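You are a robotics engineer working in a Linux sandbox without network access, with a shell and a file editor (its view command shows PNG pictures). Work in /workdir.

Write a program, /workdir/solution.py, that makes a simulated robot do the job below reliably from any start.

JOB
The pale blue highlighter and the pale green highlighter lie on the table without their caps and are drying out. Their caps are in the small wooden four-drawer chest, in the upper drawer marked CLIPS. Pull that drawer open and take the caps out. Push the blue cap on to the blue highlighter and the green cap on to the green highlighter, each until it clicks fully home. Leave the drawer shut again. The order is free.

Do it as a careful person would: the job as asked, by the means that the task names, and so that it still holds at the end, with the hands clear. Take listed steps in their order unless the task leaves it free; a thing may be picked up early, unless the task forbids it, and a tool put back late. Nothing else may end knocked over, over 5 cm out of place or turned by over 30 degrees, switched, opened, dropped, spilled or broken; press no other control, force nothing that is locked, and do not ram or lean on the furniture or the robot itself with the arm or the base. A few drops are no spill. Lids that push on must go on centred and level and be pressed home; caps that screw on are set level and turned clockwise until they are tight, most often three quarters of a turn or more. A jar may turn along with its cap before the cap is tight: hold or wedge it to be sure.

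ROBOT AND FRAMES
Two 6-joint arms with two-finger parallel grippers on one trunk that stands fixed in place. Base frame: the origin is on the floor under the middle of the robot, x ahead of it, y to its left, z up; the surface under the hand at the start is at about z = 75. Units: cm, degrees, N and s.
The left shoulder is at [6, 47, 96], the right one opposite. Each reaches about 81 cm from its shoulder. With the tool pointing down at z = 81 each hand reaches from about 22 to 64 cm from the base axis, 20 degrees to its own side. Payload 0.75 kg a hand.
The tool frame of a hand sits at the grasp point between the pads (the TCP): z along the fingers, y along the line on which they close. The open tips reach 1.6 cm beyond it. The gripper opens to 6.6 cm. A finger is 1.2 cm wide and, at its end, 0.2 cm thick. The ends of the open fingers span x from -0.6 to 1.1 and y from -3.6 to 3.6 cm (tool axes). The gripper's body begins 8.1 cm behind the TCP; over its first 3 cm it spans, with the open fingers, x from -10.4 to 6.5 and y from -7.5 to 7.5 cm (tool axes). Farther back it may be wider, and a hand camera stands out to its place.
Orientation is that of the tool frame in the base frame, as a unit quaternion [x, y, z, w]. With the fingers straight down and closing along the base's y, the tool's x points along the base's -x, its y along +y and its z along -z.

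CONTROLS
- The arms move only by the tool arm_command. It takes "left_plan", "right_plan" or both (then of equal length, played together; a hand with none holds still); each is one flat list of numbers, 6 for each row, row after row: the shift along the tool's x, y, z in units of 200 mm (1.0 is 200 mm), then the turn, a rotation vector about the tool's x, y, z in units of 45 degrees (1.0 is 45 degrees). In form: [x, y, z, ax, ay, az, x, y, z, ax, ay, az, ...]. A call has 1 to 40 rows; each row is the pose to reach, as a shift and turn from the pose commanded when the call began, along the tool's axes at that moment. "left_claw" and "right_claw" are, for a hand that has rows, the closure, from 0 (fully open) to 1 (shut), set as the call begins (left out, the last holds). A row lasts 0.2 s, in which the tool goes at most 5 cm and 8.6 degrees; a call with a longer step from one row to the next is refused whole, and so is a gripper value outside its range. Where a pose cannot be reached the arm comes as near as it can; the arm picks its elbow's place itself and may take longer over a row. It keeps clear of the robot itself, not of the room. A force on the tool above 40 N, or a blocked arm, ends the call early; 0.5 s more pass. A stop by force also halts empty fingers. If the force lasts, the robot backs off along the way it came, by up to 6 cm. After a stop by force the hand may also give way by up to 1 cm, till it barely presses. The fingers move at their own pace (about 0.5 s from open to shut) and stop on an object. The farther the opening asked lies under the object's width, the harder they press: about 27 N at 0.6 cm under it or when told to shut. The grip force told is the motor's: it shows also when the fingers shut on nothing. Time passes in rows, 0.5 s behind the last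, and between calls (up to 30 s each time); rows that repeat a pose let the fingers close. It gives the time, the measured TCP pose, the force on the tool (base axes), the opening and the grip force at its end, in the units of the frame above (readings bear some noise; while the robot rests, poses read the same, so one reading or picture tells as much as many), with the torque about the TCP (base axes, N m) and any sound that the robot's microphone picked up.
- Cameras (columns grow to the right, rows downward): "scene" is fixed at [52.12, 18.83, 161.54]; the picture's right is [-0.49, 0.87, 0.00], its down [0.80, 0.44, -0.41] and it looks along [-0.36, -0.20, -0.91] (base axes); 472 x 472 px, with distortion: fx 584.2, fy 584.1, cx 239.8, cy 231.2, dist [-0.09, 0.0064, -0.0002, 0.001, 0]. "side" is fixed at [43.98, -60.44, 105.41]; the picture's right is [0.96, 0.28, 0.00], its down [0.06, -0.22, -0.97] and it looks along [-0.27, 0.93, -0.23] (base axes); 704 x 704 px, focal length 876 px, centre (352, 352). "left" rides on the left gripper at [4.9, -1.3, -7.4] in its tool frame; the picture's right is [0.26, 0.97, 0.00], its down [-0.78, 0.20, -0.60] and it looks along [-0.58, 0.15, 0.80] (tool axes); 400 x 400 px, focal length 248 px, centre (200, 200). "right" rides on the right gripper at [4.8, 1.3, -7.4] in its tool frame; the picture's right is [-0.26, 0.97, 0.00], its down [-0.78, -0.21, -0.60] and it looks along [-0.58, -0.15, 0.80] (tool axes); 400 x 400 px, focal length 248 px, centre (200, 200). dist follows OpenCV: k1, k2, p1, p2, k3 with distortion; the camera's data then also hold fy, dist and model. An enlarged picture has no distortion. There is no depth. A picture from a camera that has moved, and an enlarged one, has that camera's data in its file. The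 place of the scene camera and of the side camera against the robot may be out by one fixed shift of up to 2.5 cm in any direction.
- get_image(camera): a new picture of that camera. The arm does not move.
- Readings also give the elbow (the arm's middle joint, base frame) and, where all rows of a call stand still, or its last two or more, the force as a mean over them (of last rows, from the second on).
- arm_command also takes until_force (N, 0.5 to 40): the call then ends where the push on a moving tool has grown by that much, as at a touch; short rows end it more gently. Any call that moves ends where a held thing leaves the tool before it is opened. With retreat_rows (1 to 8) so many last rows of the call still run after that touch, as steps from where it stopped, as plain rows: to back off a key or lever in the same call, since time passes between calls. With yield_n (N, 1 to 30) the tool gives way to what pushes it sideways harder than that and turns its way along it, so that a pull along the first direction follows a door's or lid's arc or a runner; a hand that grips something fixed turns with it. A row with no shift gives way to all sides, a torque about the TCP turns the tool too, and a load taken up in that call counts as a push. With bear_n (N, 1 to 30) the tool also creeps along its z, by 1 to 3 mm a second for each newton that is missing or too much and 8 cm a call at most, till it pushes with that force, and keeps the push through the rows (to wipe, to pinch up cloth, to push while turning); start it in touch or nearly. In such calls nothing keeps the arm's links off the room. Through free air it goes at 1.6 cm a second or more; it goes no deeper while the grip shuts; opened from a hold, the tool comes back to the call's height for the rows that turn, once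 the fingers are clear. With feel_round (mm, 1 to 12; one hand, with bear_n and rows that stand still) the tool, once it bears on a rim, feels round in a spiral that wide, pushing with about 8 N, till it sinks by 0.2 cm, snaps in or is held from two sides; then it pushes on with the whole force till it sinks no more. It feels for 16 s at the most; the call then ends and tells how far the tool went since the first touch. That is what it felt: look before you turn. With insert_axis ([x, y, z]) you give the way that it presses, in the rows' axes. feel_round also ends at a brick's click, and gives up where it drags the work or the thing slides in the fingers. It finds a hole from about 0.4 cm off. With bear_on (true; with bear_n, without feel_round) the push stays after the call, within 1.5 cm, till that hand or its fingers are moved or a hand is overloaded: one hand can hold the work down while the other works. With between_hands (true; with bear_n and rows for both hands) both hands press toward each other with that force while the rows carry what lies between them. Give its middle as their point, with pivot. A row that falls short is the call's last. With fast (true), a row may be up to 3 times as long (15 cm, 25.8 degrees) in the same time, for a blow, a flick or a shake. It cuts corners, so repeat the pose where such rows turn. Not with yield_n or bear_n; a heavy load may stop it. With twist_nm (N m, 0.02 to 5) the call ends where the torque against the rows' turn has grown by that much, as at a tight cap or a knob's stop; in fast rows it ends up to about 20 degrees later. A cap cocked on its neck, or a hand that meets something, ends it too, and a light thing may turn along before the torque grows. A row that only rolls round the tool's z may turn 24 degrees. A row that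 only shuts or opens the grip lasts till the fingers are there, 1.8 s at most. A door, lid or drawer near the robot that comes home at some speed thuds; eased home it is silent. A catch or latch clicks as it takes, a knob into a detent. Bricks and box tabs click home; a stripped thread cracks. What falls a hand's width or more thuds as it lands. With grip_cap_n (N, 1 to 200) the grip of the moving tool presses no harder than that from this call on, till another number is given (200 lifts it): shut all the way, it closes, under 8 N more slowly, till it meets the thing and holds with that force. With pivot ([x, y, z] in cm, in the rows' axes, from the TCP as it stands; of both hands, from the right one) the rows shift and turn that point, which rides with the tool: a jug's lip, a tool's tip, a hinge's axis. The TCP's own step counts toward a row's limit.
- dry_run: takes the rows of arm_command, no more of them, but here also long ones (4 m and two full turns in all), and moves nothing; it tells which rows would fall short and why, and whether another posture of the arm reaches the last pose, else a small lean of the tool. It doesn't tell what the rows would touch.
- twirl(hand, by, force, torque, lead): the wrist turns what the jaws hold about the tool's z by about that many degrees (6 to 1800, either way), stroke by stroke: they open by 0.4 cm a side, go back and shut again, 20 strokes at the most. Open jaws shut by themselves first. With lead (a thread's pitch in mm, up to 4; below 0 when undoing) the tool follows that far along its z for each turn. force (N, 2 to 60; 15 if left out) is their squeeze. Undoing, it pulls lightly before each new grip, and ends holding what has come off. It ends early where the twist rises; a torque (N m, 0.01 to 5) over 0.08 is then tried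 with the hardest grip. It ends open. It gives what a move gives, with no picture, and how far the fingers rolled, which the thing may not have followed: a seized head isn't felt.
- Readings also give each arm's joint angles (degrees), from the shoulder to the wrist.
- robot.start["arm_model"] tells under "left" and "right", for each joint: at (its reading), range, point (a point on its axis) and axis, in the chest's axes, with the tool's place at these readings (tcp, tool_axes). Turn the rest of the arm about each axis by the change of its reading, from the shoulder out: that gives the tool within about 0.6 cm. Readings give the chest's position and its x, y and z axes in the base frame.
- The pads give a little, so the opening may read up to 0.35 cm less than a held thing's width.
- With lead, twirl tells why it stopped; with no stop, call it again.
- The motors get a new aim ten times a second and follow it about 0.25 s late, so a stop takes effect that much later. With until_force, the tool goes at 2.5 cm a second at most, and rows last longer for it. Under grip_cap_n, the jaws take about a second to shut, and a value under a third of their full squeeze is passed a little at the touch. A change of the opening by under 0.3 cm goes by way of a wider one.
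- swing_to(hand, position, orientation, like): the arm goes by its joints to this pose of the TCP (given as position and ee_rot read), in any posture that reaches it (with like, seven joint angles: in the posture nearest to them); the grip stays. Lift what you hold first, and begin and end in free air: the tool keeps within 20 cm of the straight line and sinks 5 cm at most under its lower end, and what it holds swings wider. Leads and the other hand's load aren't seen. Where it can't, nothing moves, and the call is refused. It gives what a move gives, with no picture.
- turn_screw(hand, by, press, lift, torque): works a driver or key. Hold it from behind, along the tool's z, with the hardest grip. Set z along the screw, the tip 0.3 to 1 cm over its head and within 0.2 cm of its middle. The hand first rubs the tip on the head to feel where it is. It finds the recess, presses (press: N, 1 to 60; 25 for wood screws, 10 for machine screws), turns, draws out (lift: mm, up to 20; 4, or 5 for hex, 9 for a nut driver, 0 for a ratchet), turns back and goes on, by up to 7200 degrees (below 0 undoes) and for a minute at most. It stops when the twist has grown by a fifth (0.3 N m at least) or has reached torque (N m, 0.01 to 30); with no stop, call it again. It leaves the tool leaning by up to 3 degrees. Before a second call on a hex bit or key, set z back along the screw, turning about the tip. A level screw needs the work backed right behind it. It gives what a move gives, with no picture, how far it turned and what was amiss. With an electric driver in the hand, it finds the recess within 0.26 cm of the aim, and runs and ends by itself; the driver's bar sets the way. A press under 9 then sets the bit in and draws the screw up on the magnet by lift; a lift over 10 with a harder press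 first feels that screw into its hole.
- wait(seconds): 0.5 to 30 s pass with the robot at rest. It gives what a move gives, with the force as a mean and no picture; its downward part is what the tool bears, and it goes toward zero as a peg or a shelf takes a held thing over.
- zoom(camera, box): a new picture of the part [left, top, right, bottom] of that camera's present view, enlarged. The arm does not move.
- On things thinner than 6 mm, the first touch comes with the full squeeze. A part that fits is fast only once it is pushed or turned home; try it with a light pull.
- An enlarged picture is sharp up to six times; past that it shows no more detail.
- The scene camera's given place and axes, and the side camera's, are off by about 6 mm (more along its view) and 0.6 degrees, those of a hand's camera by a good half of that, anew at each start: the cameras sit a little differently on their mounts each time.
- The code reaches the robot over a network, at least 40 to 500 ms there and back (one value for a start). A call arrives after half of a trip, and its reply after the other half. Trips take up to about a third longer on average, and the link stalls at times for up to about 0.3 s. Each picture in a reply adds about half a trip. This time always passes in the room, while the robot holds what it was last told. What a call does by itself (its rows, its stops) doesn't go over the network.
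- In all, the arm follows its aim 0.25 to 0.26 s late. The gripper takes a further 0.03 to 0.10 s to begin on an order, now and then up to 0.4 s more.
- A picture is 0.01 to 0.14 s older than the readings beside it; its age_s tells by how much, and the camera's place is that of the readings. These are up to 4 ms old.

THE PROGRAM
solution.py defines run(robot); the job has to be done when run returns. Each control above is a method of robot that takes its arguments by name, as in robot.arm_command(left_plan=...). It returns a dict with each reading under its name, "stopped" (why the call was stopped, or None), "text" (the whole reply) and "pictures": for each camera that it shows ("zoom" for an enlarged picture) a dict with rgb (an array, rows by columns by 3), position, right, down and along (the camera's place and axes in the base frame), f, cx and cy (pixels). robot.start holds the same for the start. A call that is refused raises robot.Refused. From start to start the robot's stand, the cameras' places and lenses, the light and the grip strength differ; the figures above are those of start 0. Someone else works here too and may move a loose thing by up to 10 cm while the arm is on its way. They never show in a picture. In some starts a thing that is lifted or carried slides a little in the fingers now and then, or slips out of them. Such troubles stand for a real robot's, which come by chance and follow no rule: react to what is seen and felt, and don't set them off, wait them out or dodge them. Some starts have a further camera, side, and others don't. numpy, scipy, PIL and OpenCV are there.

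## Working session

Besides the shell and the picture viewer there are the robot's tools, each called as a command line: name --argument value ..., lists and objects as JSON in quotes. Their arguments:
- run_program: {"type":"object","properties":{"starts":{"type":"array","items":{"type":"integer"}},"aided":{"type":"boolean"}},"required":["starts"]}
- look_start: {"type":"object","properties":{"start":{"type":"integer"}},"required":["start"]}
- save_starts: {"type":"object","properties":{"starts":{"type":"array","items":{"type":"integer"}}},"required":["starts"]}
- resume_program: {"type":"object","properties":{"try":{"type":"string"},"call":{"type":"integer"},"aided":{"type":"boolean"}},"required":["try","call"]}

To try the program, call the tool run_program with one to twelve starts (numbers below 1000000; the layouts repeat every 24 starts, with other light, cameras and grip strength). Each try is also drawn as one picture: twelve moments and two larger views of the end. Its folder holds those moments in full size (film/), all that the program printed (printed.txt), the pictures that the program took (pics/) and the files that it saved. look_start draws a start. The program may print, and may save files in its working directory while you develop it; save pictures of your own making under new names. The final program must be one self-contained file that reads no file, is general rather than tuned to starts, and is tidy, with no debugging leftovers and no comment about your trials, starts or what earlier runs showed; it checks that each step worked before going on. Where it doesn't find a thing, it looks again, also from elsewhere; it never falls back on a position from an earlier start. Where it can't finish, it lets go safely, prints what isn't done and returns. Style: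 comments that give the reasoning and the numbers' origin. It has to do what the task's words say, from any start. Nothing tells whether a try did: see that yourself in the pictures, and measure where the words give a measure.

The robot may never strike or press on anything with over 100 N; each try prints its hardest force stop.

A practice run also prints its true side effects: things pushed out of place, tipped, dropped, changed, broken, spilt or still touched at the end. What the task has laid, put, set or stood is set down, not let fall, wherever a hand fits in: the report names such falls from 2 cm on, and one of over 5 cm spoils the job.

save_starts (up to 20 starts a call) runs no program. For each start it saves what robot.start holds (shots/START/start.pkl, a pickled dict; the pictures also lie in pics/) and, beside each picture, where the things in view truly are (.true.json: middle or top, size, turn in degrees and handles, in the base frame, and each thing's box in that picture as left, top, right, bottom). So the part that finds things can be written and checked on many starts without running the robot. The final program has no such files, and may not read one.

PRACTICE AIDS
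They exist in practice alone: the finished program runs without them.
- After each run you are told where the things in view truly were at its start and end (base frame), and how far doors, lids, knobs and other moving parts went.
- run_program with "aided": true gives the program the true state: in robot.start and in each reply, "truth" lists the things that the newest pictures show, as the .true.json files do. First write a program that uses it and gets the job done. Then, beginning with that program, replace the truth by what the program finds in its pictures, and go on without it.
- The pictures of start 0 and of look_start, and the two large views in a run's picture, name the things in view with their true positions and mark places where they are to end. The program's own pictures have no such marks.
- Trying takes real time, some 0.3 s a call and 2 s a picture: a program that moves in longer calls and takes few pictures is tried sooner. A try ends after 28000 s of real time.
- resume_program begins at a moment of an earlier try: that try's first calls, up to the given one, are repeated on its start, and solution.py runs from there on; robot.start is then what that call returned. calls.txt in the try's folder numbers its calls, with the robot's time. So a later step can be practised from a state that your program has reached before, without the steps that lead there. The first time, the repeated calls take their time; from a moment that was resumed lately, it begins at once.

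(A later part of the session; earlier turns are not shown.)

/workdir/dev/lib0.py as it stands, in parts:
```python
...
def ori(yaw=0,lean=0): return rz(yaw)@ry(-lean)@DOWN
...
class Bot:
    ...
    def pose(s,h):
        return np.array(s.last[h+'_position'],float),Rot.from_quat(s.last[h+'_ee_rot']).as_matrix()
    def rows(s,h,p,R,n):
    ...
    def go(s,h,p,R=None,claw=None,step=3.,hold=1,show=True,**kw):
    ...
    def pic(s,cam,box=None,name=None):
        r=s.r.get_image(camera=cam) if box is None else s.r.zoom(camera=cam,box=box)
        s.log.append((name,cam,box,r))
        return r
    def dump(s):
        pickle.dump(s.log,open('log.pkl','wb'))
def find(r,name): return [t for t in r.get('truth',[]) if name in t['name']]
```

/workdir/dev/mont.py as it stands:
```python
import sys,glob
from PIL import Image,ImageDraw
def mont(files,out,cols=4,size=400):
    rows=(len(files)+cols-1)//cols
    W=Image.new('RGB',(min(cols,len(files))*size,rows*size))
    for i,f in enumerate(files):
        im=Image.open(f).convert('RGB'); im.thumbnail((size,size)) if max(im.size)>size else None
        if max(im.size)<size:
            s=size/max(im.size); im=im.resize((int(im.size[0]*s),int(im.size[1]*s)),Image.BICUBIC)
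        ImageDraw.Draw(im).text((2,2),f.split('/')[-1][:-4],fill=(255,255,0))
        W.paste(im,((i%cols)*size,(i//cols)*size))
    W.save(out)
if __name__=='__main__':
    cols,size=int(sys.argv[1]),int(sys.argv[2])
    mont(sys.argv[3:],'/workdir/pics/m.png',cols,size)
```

View /workdir/pics/m.png

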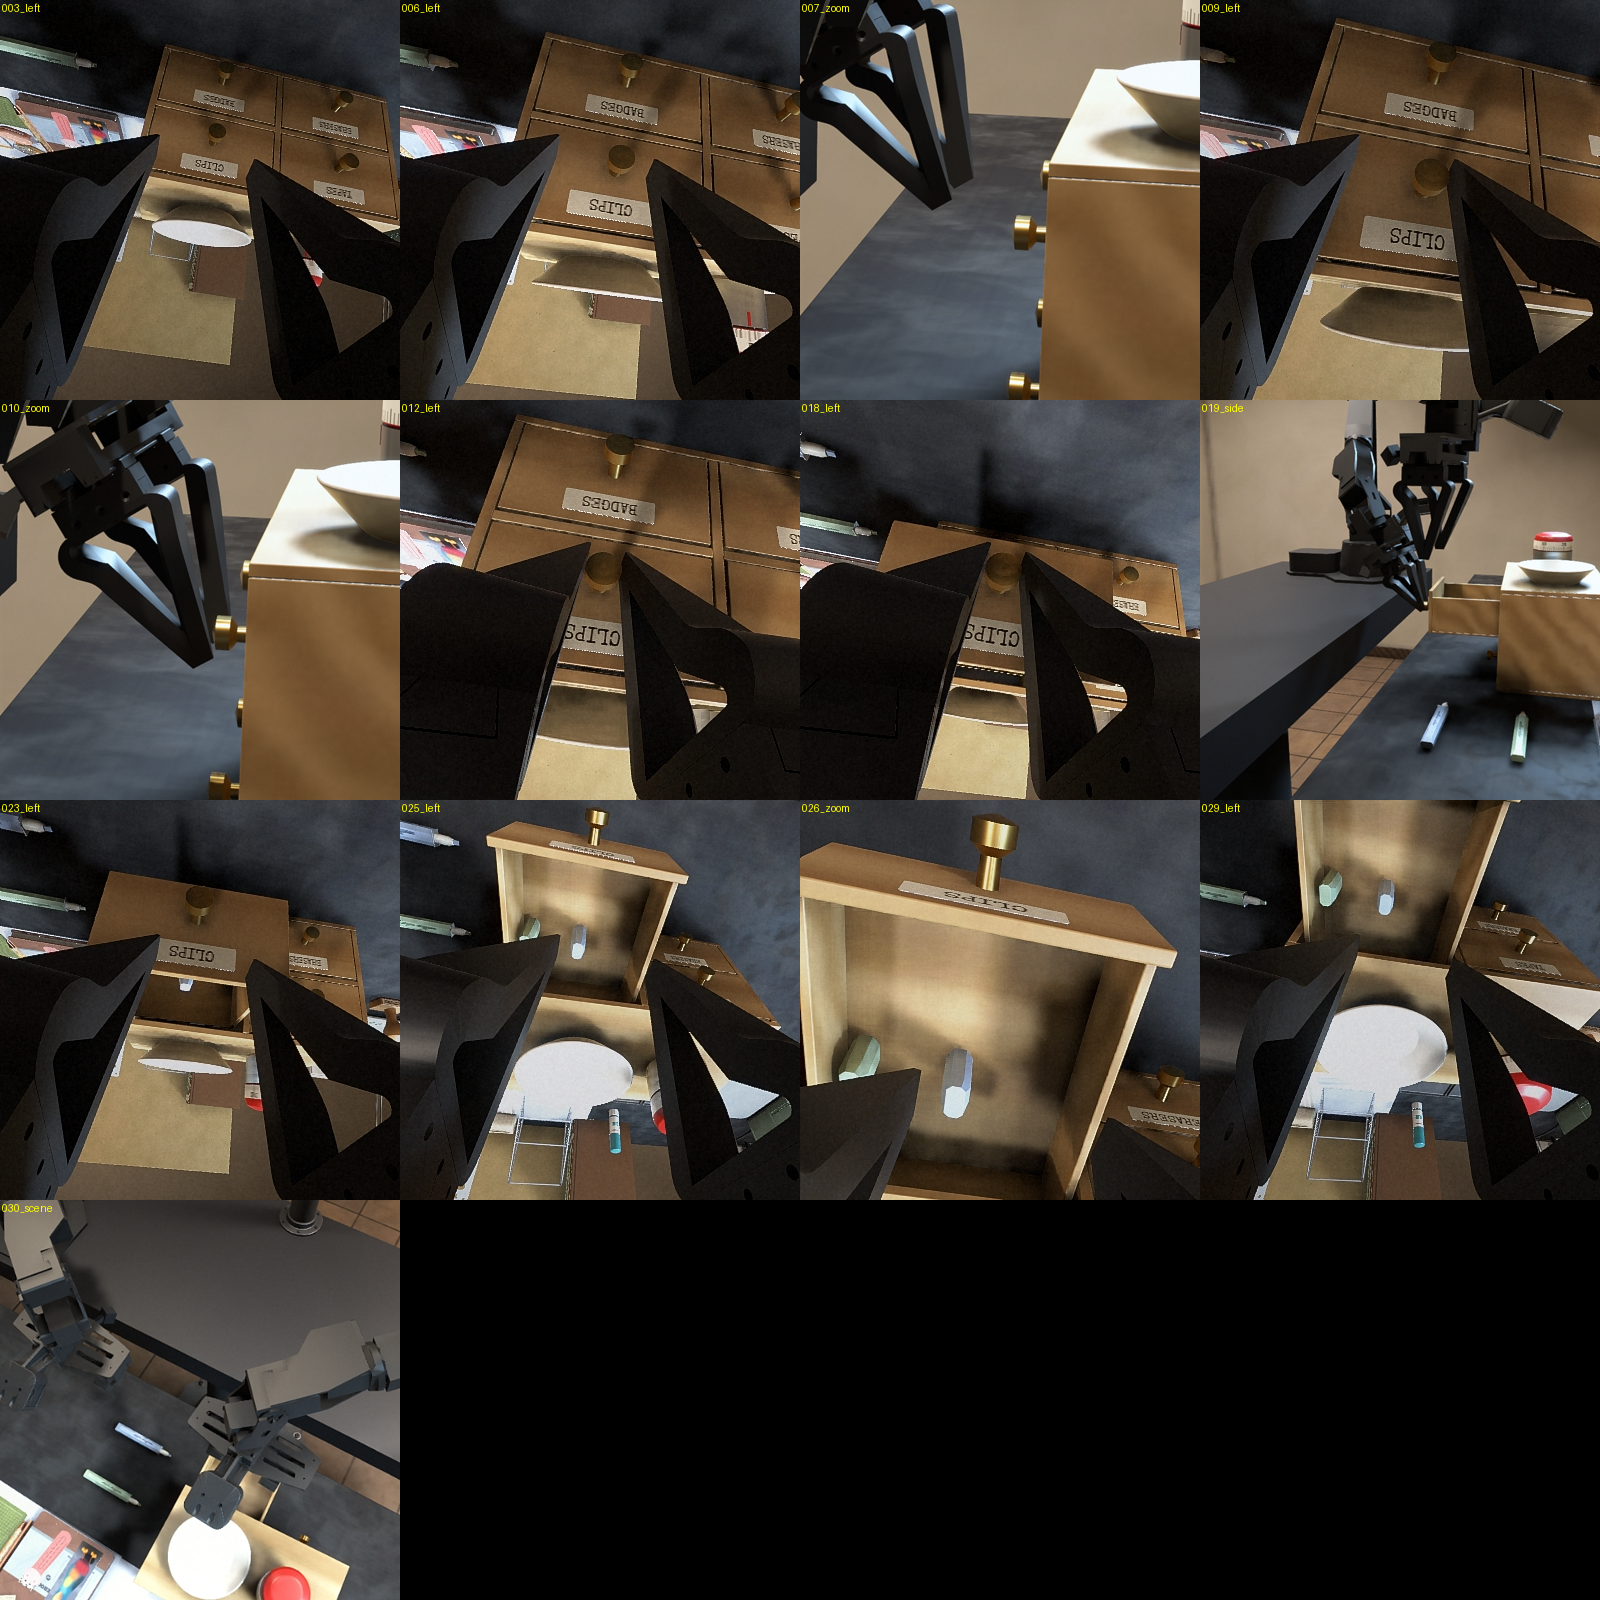

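```bash
cd /workdir/dev; cat > e3.py <<'E'
def run(robot):
    b=Bot(robot)
    k=np.array(find(robot.start,'clips')[0]['handles'][0])
    b.go('left',k+[-11,6,16],ori(0,30),claw=0)
    b.pic('left')
    b.go('left',k+[-11,6,13],ori(0,52),claw=0)
    b.pic('left')
    b.pic('left',[80,0,320,240])
    b.go('left',k+[-6,0,8],ori(0,45),claw=0)
    b.pic('left')
    b.pic('left',[120,30,280,190])
    b.go('right',[33,-1,82],ori(-90,0))
    b.pic('right')
    b.pic('right',[120,0,280,160])
    b.go('right',[36,1,82],ori(0,0))
    b.pic('right')
    b.pic('right',[100,0,260,160])
    b.go('right',[48,-12,92],ori(0,10))
    for c in (0,0.5,0.8,1):
        b.go('right',[48,-12,92],claw=c,hold=3)
        b.pic('right')
        b.pic('right',[100,80,300,280])
    b.dump()
E
cat lib0.py e3.py > ../solution.py
```

```text
(no output)
```

run_program --starts '[0]'

```text
start 0: the program crashed; ended at 0 s after 0 calls; force stops 0; side effects: none; picture: runs/006_start0/film.png
truly, at the start (base frame, cm): clips drawer middle [44.7, 15.7, 85.0], slid to 0.03 (shut 0.0, open 11.0); highlighter middle [33.0, -4.3, 75.6], turned -90.0 degrees; highlighter middle [43.0, -4.3, 75.6], turned -90.0 degrees; dial middle [46.0, 27.2, 94.8], turned to 0.0 degrees (shut 0.0, open 355.0); timer middle [46.0, 27.2, 91.7], turned -90.0 degrees; trinket dish middle [46.0, 16.8, 91.2], turned -90.0 degrees; tapes drawer middle [44.7, 27.9, 85.0], slid to 0.04 (shut 0.0, open 11.0); desk chest middle [46.0, 21.7, 82.5], turned -90.0 degrees; erasers drawer middle [44.8, 27.8, 77.8], slid to 0.0 (shut 0.0, open 11.0); badges drawer middle [44.8, 15.6, 77.8], slid to 0.0 (shut 0.0, open 11.0); zebra bookmark middle [58.3, -7.1, 76.5], turned -90.0 degrees; wrapped craft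 mat middle [58.1, -18.9, 75.1], turned -91.0 degrees; bird bookmark middle [60.2, -1.5, 76.5], turned -90.0 degrees; glitter pen middle [61.8, -14.2, 75.6], turned 180.0 degrees; wrapped notebook middle [62.4, -5.1, 75.8], turned -90.0 degrees; bear sticky note pack middle [57.6, -28.0, 75.2], turned -90.0 degrees
truly, at the end (base frame, cm): clips drawer middle [44.7, 15.7, 85.0], slid to 0.03 (shut 0.0, open 11.0); highlighter middle [33.0, -4.3, 75.6], turned -90.0 degrees; highlighter middle [43.0, -4.3, 75.6], turned -90.0 degrees; dial middle [46.0, 27.2, 94.8], turned to 0.0 degrees (shut 0.0, open 355.0); timer middle [46.0, 27.2, 91.7], turned -90.0 degrees; trinket dish middle [46.0, 16.8, 91.2], turned -90.0 degrees; tapes drawer middle [44.7, 27.9, 85.0], slid to 0.04 (shut 0.0, open 11.0); desk chest middle [46.0, 21.7, 82.5], turned -90.0 degrees; erasers drawer middle [44.8, 27.8, 77.8], slid to 0.0 (shut 0.0, open 11.0); badges drawer middle [44.8, 15.6, 77.8], slid to 0.0 (shut 0.0, open 11.0); zebra bookmark middle [58.3, -7.1, 76.5], turned -90.0 degrees; wrapped craft mat middle [58.1, -18.9, 75.1], turned -91.0 degrees; bird bookmark middle [60.2, -1.5, 76.5], turned -90.0 degrees; glitter pen middle [61.8, -14.2, 75.6], turned 180.0 degrees; wrapped notebook middle [62.4, -5.1, 75.8], turned -90.0 degrees; bear sticky note pack middle [57.6, -28.0, 75.2], turned -90.0 degrees
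truly, parts that move: clips drawer slides from 0 (shut) to 110 (open) mm: 0.3 at the start, 0.3 to 0.3 on the way, 0.3 at the end; dial turns from 0 (shut) to 355 (open) degrees: 0 at the start, 0 to 0 on the way, 0 at the end; tapes drawer slides from 0 (shut) to 110 (open) mm: 0.4 at the start, 0.4 to 0.4 on the way, 0.4 at the end; erasers drawer slides from 0 (shut) to 110 (open) mm: 0 at the start, 0 to 0 on the way, 0 at the end; badges drawer slides from 0 (shut) to 110 (open) mm: 0 at the start, 0 to 0 on the way, 0 at the end
Traceback (most recent call last):
  File "solution.py", line 43, in run
    k=np.array(find(robot.start,'clips')[0]['handles'][0])
               ~~~~~~~~~~~~~~~~~~~~~~~~~^^^
IndexError: list index out of range
```

run_program --starts '[0]' --aided true

```text
start 0: the program ran to its end; ended at 24 s after 27 calls; force stops 0; side effects: none; picture: runs/007_start0/film.png
truly, at the start (base frame, cm): clips drawer middle [44.7, 15.7, 85.0], slid to 0.03 (shut 0.0, open 11.0); highlighter middle [33.0, -4.3, 75.6], turned -90.0 degrees; highlighter middle [43.0, -4.3, 75.6], turned -90.0 degrees; dial middle [46.0, 27.2, 94.8], turned to 0.0 degrees (shut 0.0, open 355.0); timer middle [46.0, 27.2, 91.7], turned -90.0 degrees; trinket dish middle [46.0, 16.8, 91.2], turned -90.0 degrees; tapes drawer middle [44.7, 27.9, 85.0], slid to 0.04 (shut 0.0, open 11.0); desk chest middle [46.0, 21.7, 82.5], turned -90.0 degrees; erasers drawer middle [44.8, 27.8, 77.8], slid to 0.0 (shut 0.0, open 11.0); badges drawer middle [44.8, 15.6, 77.8], slid to 0.0 (shut 0.0, open 11.0); zebra bookmark middle [58.3, -7.1, 76.5], turned -90.0 degrees; wrapped craft mat middle [58.1, -18.9, 75.1], turned -91.0 degrees; bird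 bookmark middle [60.2, -1.5, 76.5], turned -90.0 degrees; glitter pen middle [61.8, -14.2, 75.6], turned 180.0 degrees; wrapped notebook middle [62.4, -5.1, 75.8], turned -90.0 degrees; bear sticky note pack middle [57.6, -28.0, 75.2], turned -90.0 degrees
truly, at the end (base frame, cm): clips drawer middle [44.7, 15.7, 85.0], slid to 0.03 (shut 0.0, open 11.0); highlighter middle [33.0, -4.3, 75.6], turned -90.0 degrees; highlighter middle [43.0, -4.3, 75.6], turned -90.0 degrees; trinket dish middle [46.0, 16.8, 91.2], turned -90.0 degrees; zebra bookmark middle [58.3, -7.1, 76.5], turned -90.0 degrees; wrapped craft mat middle [58.1, -18.9, 75.1], turned -91.0 degrees; dial middle [46.0, 27.2, 94.8], turned to 0.0 degrees (shut 0.0, open 355.0); timer middle [46.0, 27.2, 91.7], turned -90.0 degrees; glitter pen middle [61.8, -14.2, 75.6], turned 180.0 degrees; bird bookmark middle [60.2, -1.5, 76.5], turned -90.0 degrees; desk chest middle [46.0, 21.7, 82.5], turned -90.0 degrees; badges drawer middle [44.8, 15.6, 77.8], slid to 0.0 (shut 0.0, open 11.0); tapes drawer middle [44.7, 27.9, 85.0], slid to 0.04 (shut 0.0, open 11.0); wrapped notebook middle [62.4, -5.1, 75.8], turned -90.0 degrees; pencil middle [64.2, -13.2, 75.4], turned -180.0 degrees; glue tape roller middle [64.8, -18.2, 75.7], turned -90.0 degrees
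truly, parts that move: clips drawer slides from 0 (shut) to 110 (open) mm: 0.3 at the start, 0.3 to 0.3 on the way, 0.3 at the end; dial turns from 0 (shut) to 355 (open) degrees: 0 at the start, 0 to 0 on the way, 0 at the end; tapes drawer slides from 0 (shut) to 110 (open) mm: 0.4 at the start, 0.4 to 0.4 on the way, 0.4 at the end; erasers drawer slides from 0 (shut) to 110 (open) mm: 0 at the start, 0 to 0 on the way, 0 at the end; badges drawer slides from 0 (shut) to 110 (open) mm: 0 at the start, 0 to 0 on the way, 0 at the end
t=2.0 left cmd [ 25.9  21.7 101.5] err [ 0.02 -0.14 -0.29] rot [ 0.36 -0.27 -0.02] F [5.4, -9.9, 4.1] open 6.59 0.1 None [] None
t=3.9 left cmd [25.9 21.7 98.5] err [ 0.08 -0.08  0.44] rot [-0.87 -0.46  0.21] F [1.8, -1.4, 5.2] open 6.59 0.0 None [] None
t=5.9 left cmd [30.9 15.7 93.5] err [-0.09  0.36 -0.01] rot [ 0.32 -0.69  0.13] F [-5.8, 12.8, 0.3] open 6.59 0.0 None [] None
t=9.7 right cmd [33. -1. 82.] err [ 0.06 -0.27  0.46] rot [-0.16 -0.    0.16] F [-9.5, -18.0, 2.5] open 6.59 0.1 None [] None
t=13.5 right cmd [36.  1. 82.] err [-0.16  0.07  0.39] rot [ 0.34 -0.11 -0.11] F [-16.4, -25.5, -0.6] open 6.59 0.1 None [] None
t=16.1 right cmd [ 48. -12.  92.] err [-0.14  0.02 -1.64] rot [-0.71  1.4   0.17] F [17.3, 15.2, -2.9] open 6.59 0.0 None [] None
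t=17.5 right cmd [ 48. -12.  92.] err [-0.15  0.   -1.62] rot [-0.71  1.4   0.17] F [15.3, 13.7, -2.8] open 6.59 0.0 None [] None
t=19.5 right cmd [ 48. -12.  92.] err [-0.17 -0.07 -1.54] rot [-0.71  1.51  0.17] F [9.4, 8.9, -3.4] open 3.29 0.1 None [] None
t=21.5 right cmd [ 48. -12.  92.] err [-0.21 -0.13 -1.62] rot [-0.82  1.4   0.16] F [20.6, 17.9, 0.2] open 1.29 0.0 None [] None
t=23.5 right cmd [ 48. -12.  92.] err [-0.28 -0.21 -1.56] rot [-0.93  1.74  0.15] F [-2.3, -1.9, -7.1] open 0.0 21.0 None [] None
```

```bash
cd /workdir; R=$(ls -d runs/* | tail -1); grep '^t=' $R/printed.txt; python3 dev/mont.py 5 380 $(ls $R/pics/*.png | grep -v 000_)
```

```text
t=2.0 left cmd [ 25.9  21.7 101.5] err [ 0.02 -0.14 -0.29] rot [ 0.36 -0.27 -0.02] F [5.4, -9.9, 4.1] open 6.59 0.1 None [] None
t=3.9 left cmd [25.9 21.7 98.5] err [ 0.08 -0.08  0.44] rot [-0.87 -0.46  0.21] F [1.8, -1.4, 5.2] open 6.59 0.0 None [] None
t=5.9 left cmd [30.9 15.7 93.5] err [-0.09  0.36 -0.01] rot [ 0.32 -0.69  0.13] F [-5.8, 12.8, 0.3] open 6.59 0.0 None [] None
t=9.7 right cmd [33. -1. 82.] err [ 0.06 -0.27  0.46] rot [-0.16 -0.    0.16] F [-9.5, -18.0, 2.5] open 6.59 0.1 None [] None
t=13.5 right cmd [36.  1. 82.] err [-0.16  0.07  0.39] rot [ 0.34 -0.11 -0.11] F [-16.4, -25.5, -0.6] open 6.59 0.1 None [] None
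t=16.1 right cmd [ 48. -12.  92.] err [-0.14  0.02 -1.64] rot [-0.71  1.4   0.17] F [17.3, 15.2, -2.9] open 6.59 0.0 None [] None
t=17.5 right cmd [ 48. -12.  92.] err [-0.15  0.   -1.62] rot [-0.71  1.4   0.17] F [15.3, 13.7, -2.8] open 6.59 0.0 None [] None
t=19.5 right cmd [ 48. -12.  92.] err [-0.17 -0.07 -1.54] rot [-0.71  1.51  0.17] F [9.4, 8.9, -3.4] open 3.29 0.1 None [] None
t=21.5 right cmd [ 48. -12.  92.] err [-0.21 -0.13 -1.62] rot [-0.82  1.4   0.16] F [20.6, 17.9, 0.2] open 1.29 0.0 None [] None
t=23.5 right cmd [ 48. -12.  92.] err [-0.28 -0.21 -1.56] rot [-0.93  1.74  0.15] F [-2.3, -1.9, -7.1] open 0.0 21.0 None [] None
```

View /workdir/pics/m.png

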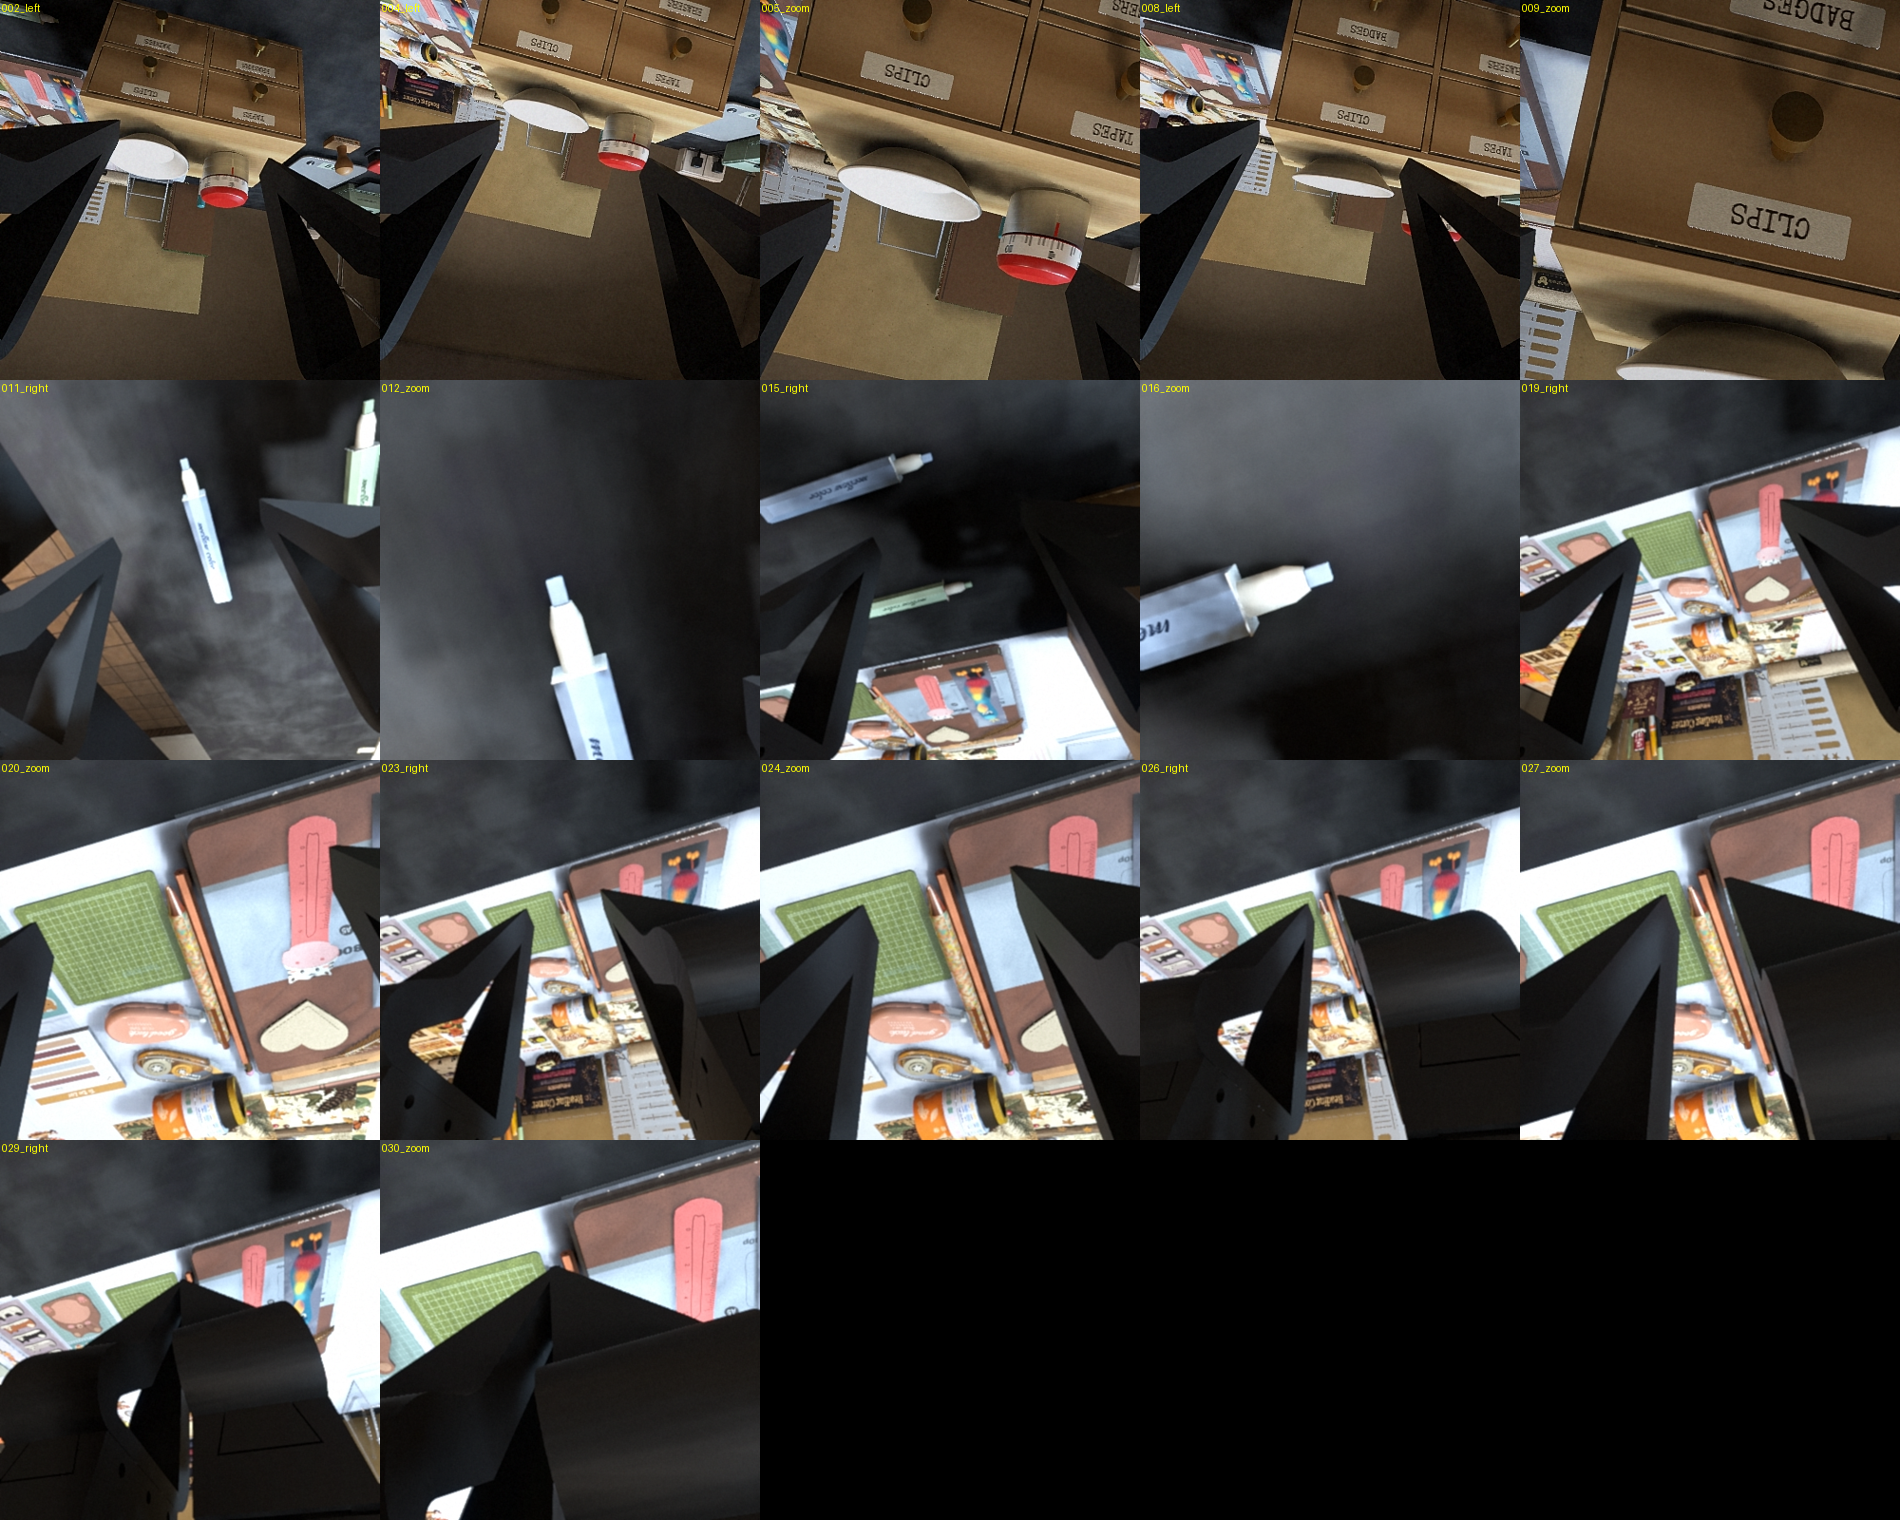

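```bash
cd /workdir; cat > dev/crop.py <<'E'
import sys,cv2,numpy as np
def crop(im,x0,y0,x1,y1,s,gamma=0.6,grid=10):
    c=im[y0:y1,x0:x1]; c=(255*(c/255.)**gamma).astype(np.uint8)
    c=cv2.resize(c,None,fx=s,fy=s,interpolation=cv2.INTER_CUBIC)
    for x in range((x0//grid+1)*grid,x1,grid):
        cv2.line(c,(int((x-x0)*s),0),(int((x-x0)*s),6),(0,255,255),1)
        if x%(2*grid)==0: cv2.putText(c,str(x),(int((x-x0)*s)-10,18),0,0.35,(0,255,255))
    for y in range((y0//grid+1)*grid,y1,grid):
        cv2.line(c,(0,int((y-y0)*s)),(6,int((y-y0)*s)),(0,255,255),1)
        if y%(2*grid)==0: cv2.putText(c,str(y),(8,int((y-y0)*s)+4),0,0.35,(0,255,255))
    return c
if __name__=='__main__':
    a=sys.argv
    cv2.imwrite('/workdir/pics/m.png',crop(cv2.imread(a[1]),*map(int,a[2:7]),*(map(float,a[7:8]))))
E
python3 dev/crop.py runs/007_start0/pics/002_left.png 70 0 340 180 5
```

```text
(no output)
```

View /workdir/pics/m.png

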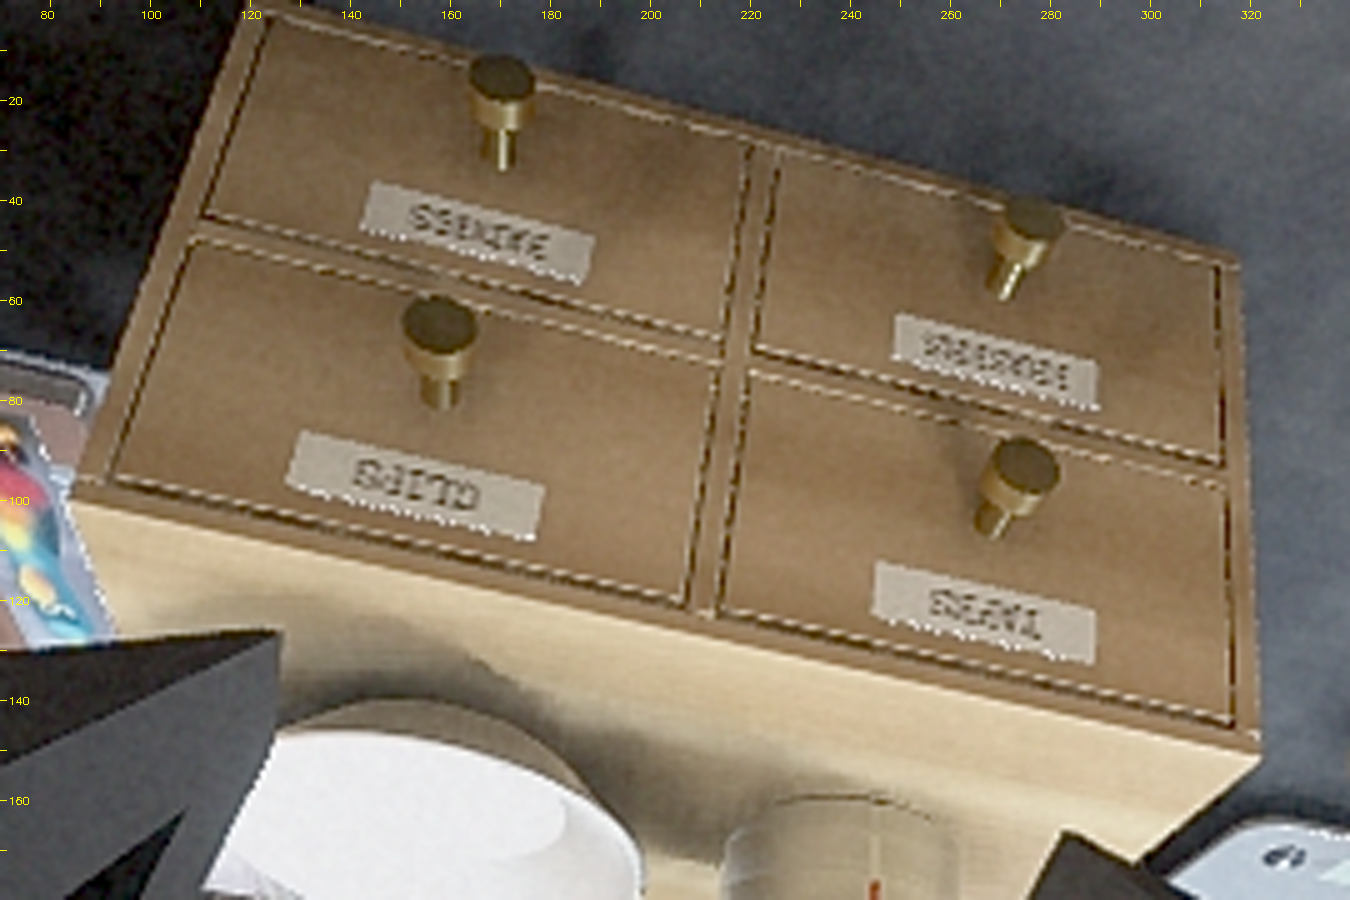

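```bash
cd /workdir; cat > dev/g1.py <<'E'
import sys; sys.path.insert(0,'/workdir/dev')
from lib0 import *
from scipy.optimize import least_squares
L=pickle.load(open('runs/007_start0/log.pkl','rb'))
def cam(p): 
    R=np.array([p['right'],p['down'],p['along']]).T
    u,_,v=np.linalg.svd(R); return np.array(p['position']),u@v
def proj(p,c,R,X):
    Y=(X-c)@R; return np.c_[Y[:,0]/Y[:,2]*p['f']+p['cx'],Y[:,1]/Y[:,2]*p['f']+p['cy']]
p=L[0][3]['pictures']['left']
O=np.array([38.5,21.75,75])
X=np.array([[0,-12.5,15],[0,12.5,15],[0,12.5,0],[0,-11.9,.6],[0,11.9,.6],[0,-11.9,14.4],[0,11.9,14.4]])+O
uv=np.array([[70,497],[1261,757],[1240,255],[270,18],[1218,268],[112,478],[1233,724]])/5+[70,0]
c0,R0=cam(p)
f=lambda x:(proj(p,c0+x[:3],Rot.from_rotvec(x[3:]).as_matrix()@R0,X)-uv).ravel()
r=least_squares(f,np.zeros(6)); print(r.x[:3],np.degrees(r.x[3:]),r.fun)
c,R=c0+r.x[:3],Rot.from_rotvec(r.x[3:]).as_matrix()@R0
tcp=np.array([25.92,21.56,101.21]); print('tcp err',c+Rot.from_rotvec(r.x[3:]).as_matrix()@(tcp-c0)-tcp)
S=50
ys,zs=np.meshgrid(np.arange(13.5,-13.5,-1/S),np.arange(16,-1,-1/S))
P=np.c_[0*ys.ravel(),ys.ravel(),zs.ravel()]+O
m=(proj(p,c,R,P)-0.5).reshape(*ys.shape,2).astype(np.float32)
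im=cv2.remap(p['rgb'][...,::-1],m[...,0],m[...,1],cv2.INTER_CUBIC)
im=(255*(im/255.)**.6).astype(np.uint8)
for y in range(-13,14): cv2.line(im,(int((13.5-y)*S),0),(int((13.5-y)*S),10),(0,255,255)); cv2.putText(im,str(y),(int((13.5-y)*S)-8,22),0,.4,(0,255,255))
for z in range(0,16): cv2.line(im,(0,int((16-z)*S)),(10,int((16-z)*S)),(0,255,255)); cv2.putText(im,str(z),(12,int((16-z)*S)+4),0,.4,(0,255,255))
cv2.imwrite('pics/m.png',im)
E
python3 dev/g1.py
```

```text
[-0.53 -0.99  0.74] [ 0.2  -3.43 -2.78] [-0.12 -0.02  0.03 -0.25 -0.51 -0.05  1.   -0.2  -0.29 -0.41 -0.41  0.31  0.31  0.49]
tcp err [-0.26 -1.37  1.23]
```

View /workdir/pics/m.png

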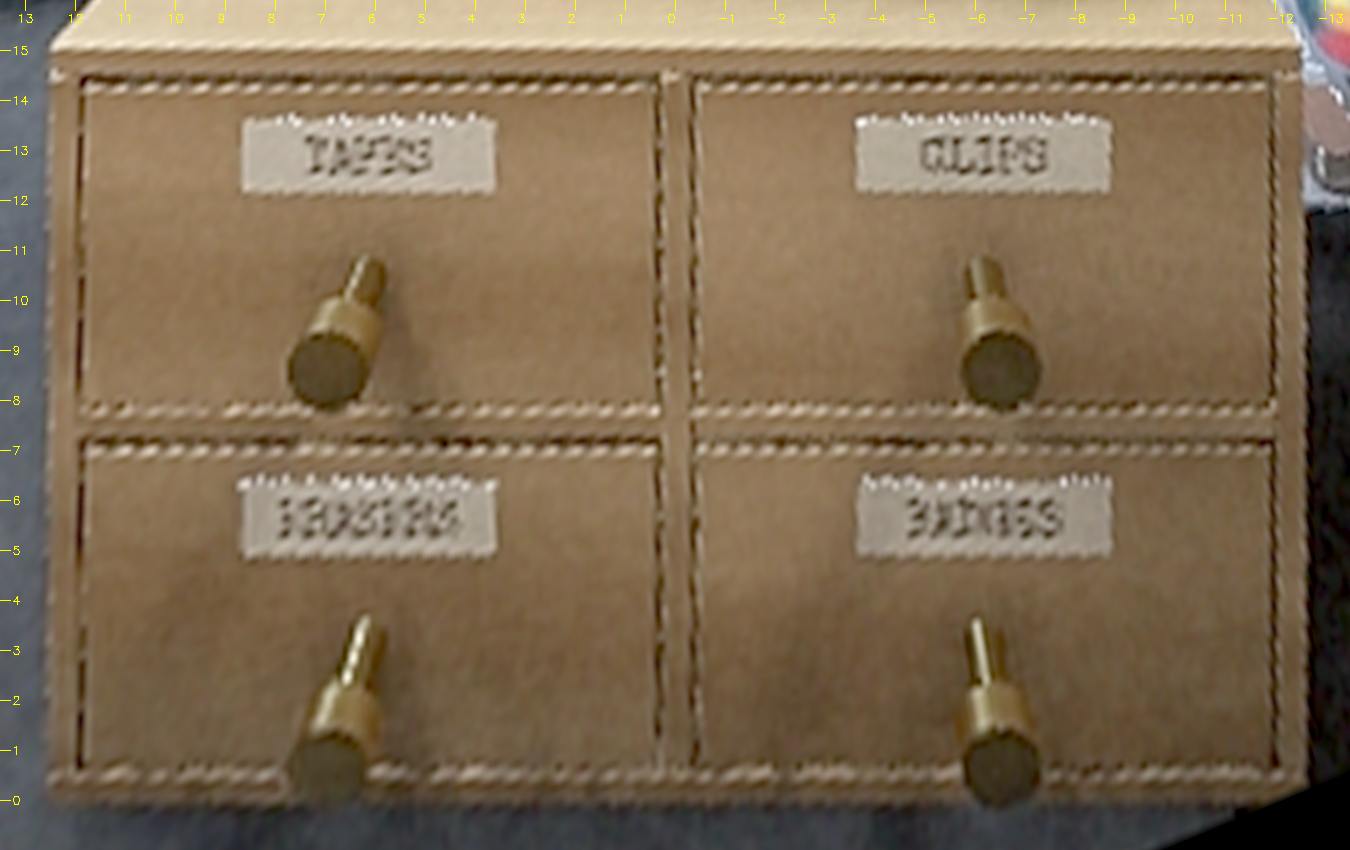

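```bash
cd /workdir/dev; cat > e4.py <<'E'
def zoom_at(b,cam,P,half,name=None):
    p=b.r.start['pictures'][cam]
    R=np.array([p['right'],p['down'],p['along']]).T
    Y=(np.array(P)-p['position'])@R; u=Y[0]/Y[2]*p['f']+p['cx']; v=Y[1]/Y[2]*p['f']+p['cy']
    h=half/Y[2]*p['f']
    return b.pic(cam,[int(u-h),int(v-h),int(u+h),int(v+h)],name)
def run(robot):
    b=Bot(robot)
    zoom_at(b,'scene',[33,-4.3,75.6],7.5)
    zoom_at(b,'scene',[43,-4.3,75.6],7.5)
    b.go('right',[30,-8,92],ori(0,0),claw=0)
    zoom_at(b,'side',[30,-8,96],8)
    b.go('right',[30,-8,92],ori(-75,0),claw=0.5)
    zoom_at(b,'side',[30,-8,96],8)
    b.go('right',[38,-6,77.5],ori(0,0),claw=0.9)
    b.go('right',[38,-6,85],ori(0,0),claw=0.9)
    b.go('right',[33,-8,85],ori(-90,0),claw=0)
    b.go('right',[33,-2,80],ori(-90,0),claw=0)
    b.pic('right'); b.pic('right',[130,20,250,140])
    b.go('right',[33,-2,85],ori(-90,0),claw=0)
    b.go('right',[26,0,79],ori(0,30),claw=0)
    b.pic('right'); b.pic('right',[130,60,250,180])
    b.dump()
E
cat lib0.py e4.py > ../solution.py
```

```text
(no output)
```

run_program --starts '[0]' --aided true

```text
start 0: the program ran to its end; ended at 20 s after 16 calls; force stops 0; side effects: none; picture: runs/008_start0/film.png
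truly, at the start (base frame, cm): clips drawer middle [44.7, 15.7, 85.0], slid to 0.03 (shut 0.0, open 11.0); highlighter middle [33.0, -4.3, 75.6], turned -90.0 degrees; highlighter middle [43.0, -4.3, 75.6], turned -90.0 degrees; dial middle [46.0, 27.2, 94.8], turned to 0.0 degrees (shut 0.0, open 355.0); timer middle [46.0, 27.2, 91.7], turned -90.0 degrees; trinket dish middle [46.0, 16.8, 91.2], turned -90.0 degrees; tapes drawer middle [44.7, 27.9, 85.0], slid to 0.04 (shut 0.0, open 11.0); desk chest middle [46.0, 21.7, 82.5], turned -90.0 degrees; erasers drawer middle [44.8, 27.8, 77.8], slid to 0.0 (shut 0.0, open 11.0); badges drawer middle [44.8, 15.6, 77.8], slid to 0.0 (shut 0.0, open 11.0); zebra bookmark middle [58.3, -7.1, 76.5], turned -90.0 degrees; wrapped craft mat middle [58.1, -18.9, 75.1], turned -91.0 degrees; bird bookmark middle [60.2, -1.5, 76.5], turned -90.0 degrees; glitter pen middle [61.8, -14.2, 75.6], turned 180.0 degrees; wrapped notebook middle [62.4, -5.1, 75.8], turned -90.0 degrees; bear sticky note pack middle [57.6, -28.0, 75.2], turned -90.0 degrees
truly, at the end (base frame, cm): clips drawer middle [44.7, 15.7, 85.0], slid to 0.03 (shut 0.0, open 11.0); highlighter middle [33.0, -4.3, 75.6], turned -90.0 degrees; highlighter middle [43.0, -4.3, 75.6], turned -90.0 degrees; dial middle [46.0, 27.2, 94.8], turned to 0.0 degrees (shut 0.0, open 355.0); timer middle [46.0, 27.2, 91.7], turned -90.0 degrees; trinket dish middle [46.0, 16.8, 91.2], turned -90.0 degrees; tapes drawer middle [44.7, 27.9, 85.0], slid to 0.04 (shut 0.0, open 11.0); badges drawer middle [44.8, 15.6, 77.8], slid to 0.0 (shut 0.0, open 11.0); desk chest middle [46.0, 21.7, 82.5], turned -90.0 degrees; erasers drawer middle [44.8, 27.8, 77.8], slid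 to 0.0 (shut 0.0, open 11.0); zebra bookmark middle [58.3, -7.1, 76.5], turned -90.0 degrees; bird bookmark middle [60.2, -1.5, 76.5], turned -90.0 degrees; wrapped notebook middle [62.4, -5.1, 75.8], turned -90.0 degrees; wrapped craft mat middle [58.1, -18.9, 75.1], turned -91.0 degrees; glitter pen middle [61.8, -14.2, 75.6], turned 180.0 degrees; pencil middle [64.2, -13.2, 75.4], turned -180.0 degrees
truly, parts that move: clips drawer slides from 0 (shut) to 110 (open) mm: 0.3 at the start, 0.3 to 0.3 on the way, 0.3 at the end; dial turns from 0 (shut) to 355 (open) degrees: 0 at the start, 0 to 0 on the way, 0 at the end; tapes drawer slides from 0 (shut) to 110 (open) mm: 0.4 at the start, 0.4 to 0.4 on the way, 0.4 at the end; erasers drawer slides from 0 (shut) to 110 (open) mm: 0 at the start, 0 to 0 on the way, 0 at the end; badges drawer slides from 0 (shut) to 110 (open) mm: 0 at the start, 0 to 0 on the way, 0 at the end
t=1.8 right cmd [30. -8. 92.] err [0.25 0.13 0.85] rot [ 0.69 -0.34  0.11] F [2.1, 3.4, 8.2] open 6.59 0.1 None [] None
t=5.0 right cmd [30. -8. 92.] err [0.01 0.07 0.43] rot [ 0.45 -0.35  0.27] F [-0.2, -1.9, 2.7] open 3.29 0.1 None [] None
t=8.3 right cmd [38.  -6.  77.5] err [-0.17 -0.04  0.47] rot [ 0.    0.   -0.23] F [-14.1, -17.1, 3.8] open 0.59 0.0 None [] None
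t=9.8 right cmd [38. -6. 85.] err [-0.3  -0.5  -1.99] rot [-1.83  1.37 -0.23] F [-2.5, -2.9, -10.0] open 0.59 0.1 None [] None
t=13.2 right cmd [33. -8. 85.] err [-0.02 -0.21 -1.17] rot [-1.22  0.89 -0.16] F [12.1, 16.4, -3.8] open 6.59 0.0 None [] None
t=14.7 right cmd [33. -2. 80.] err [ 0.26 -0.21  0.28] rot [ 0.32 -0.16 -0.16] F [-11.4, -20.3, 2.2] open 6.59 0.0 None [] None
t=16.3 right cmd [33. -2. 85.] err [-0.11 -0.73 -1.99] rot [-1.78  1.13 -0.  ] F [0.6, -0.5, -9.2] open 6.59 0.0 None [] None
t=19.9 right cmd [26.  0. 79.] err [0.77 0.23 0.23] rot [ 1.58  0.09 -3.25] F [7.4, 24.0, 0.1] open 6.59 0.0 None [] None
```

```bash
cd /workdir; R=$(ls -d runs/* | tail -1); python3 dev/mont.py 4 470 $(ls $R/pics/*.png | grep -v 000_)
```

```text
(no output)
```

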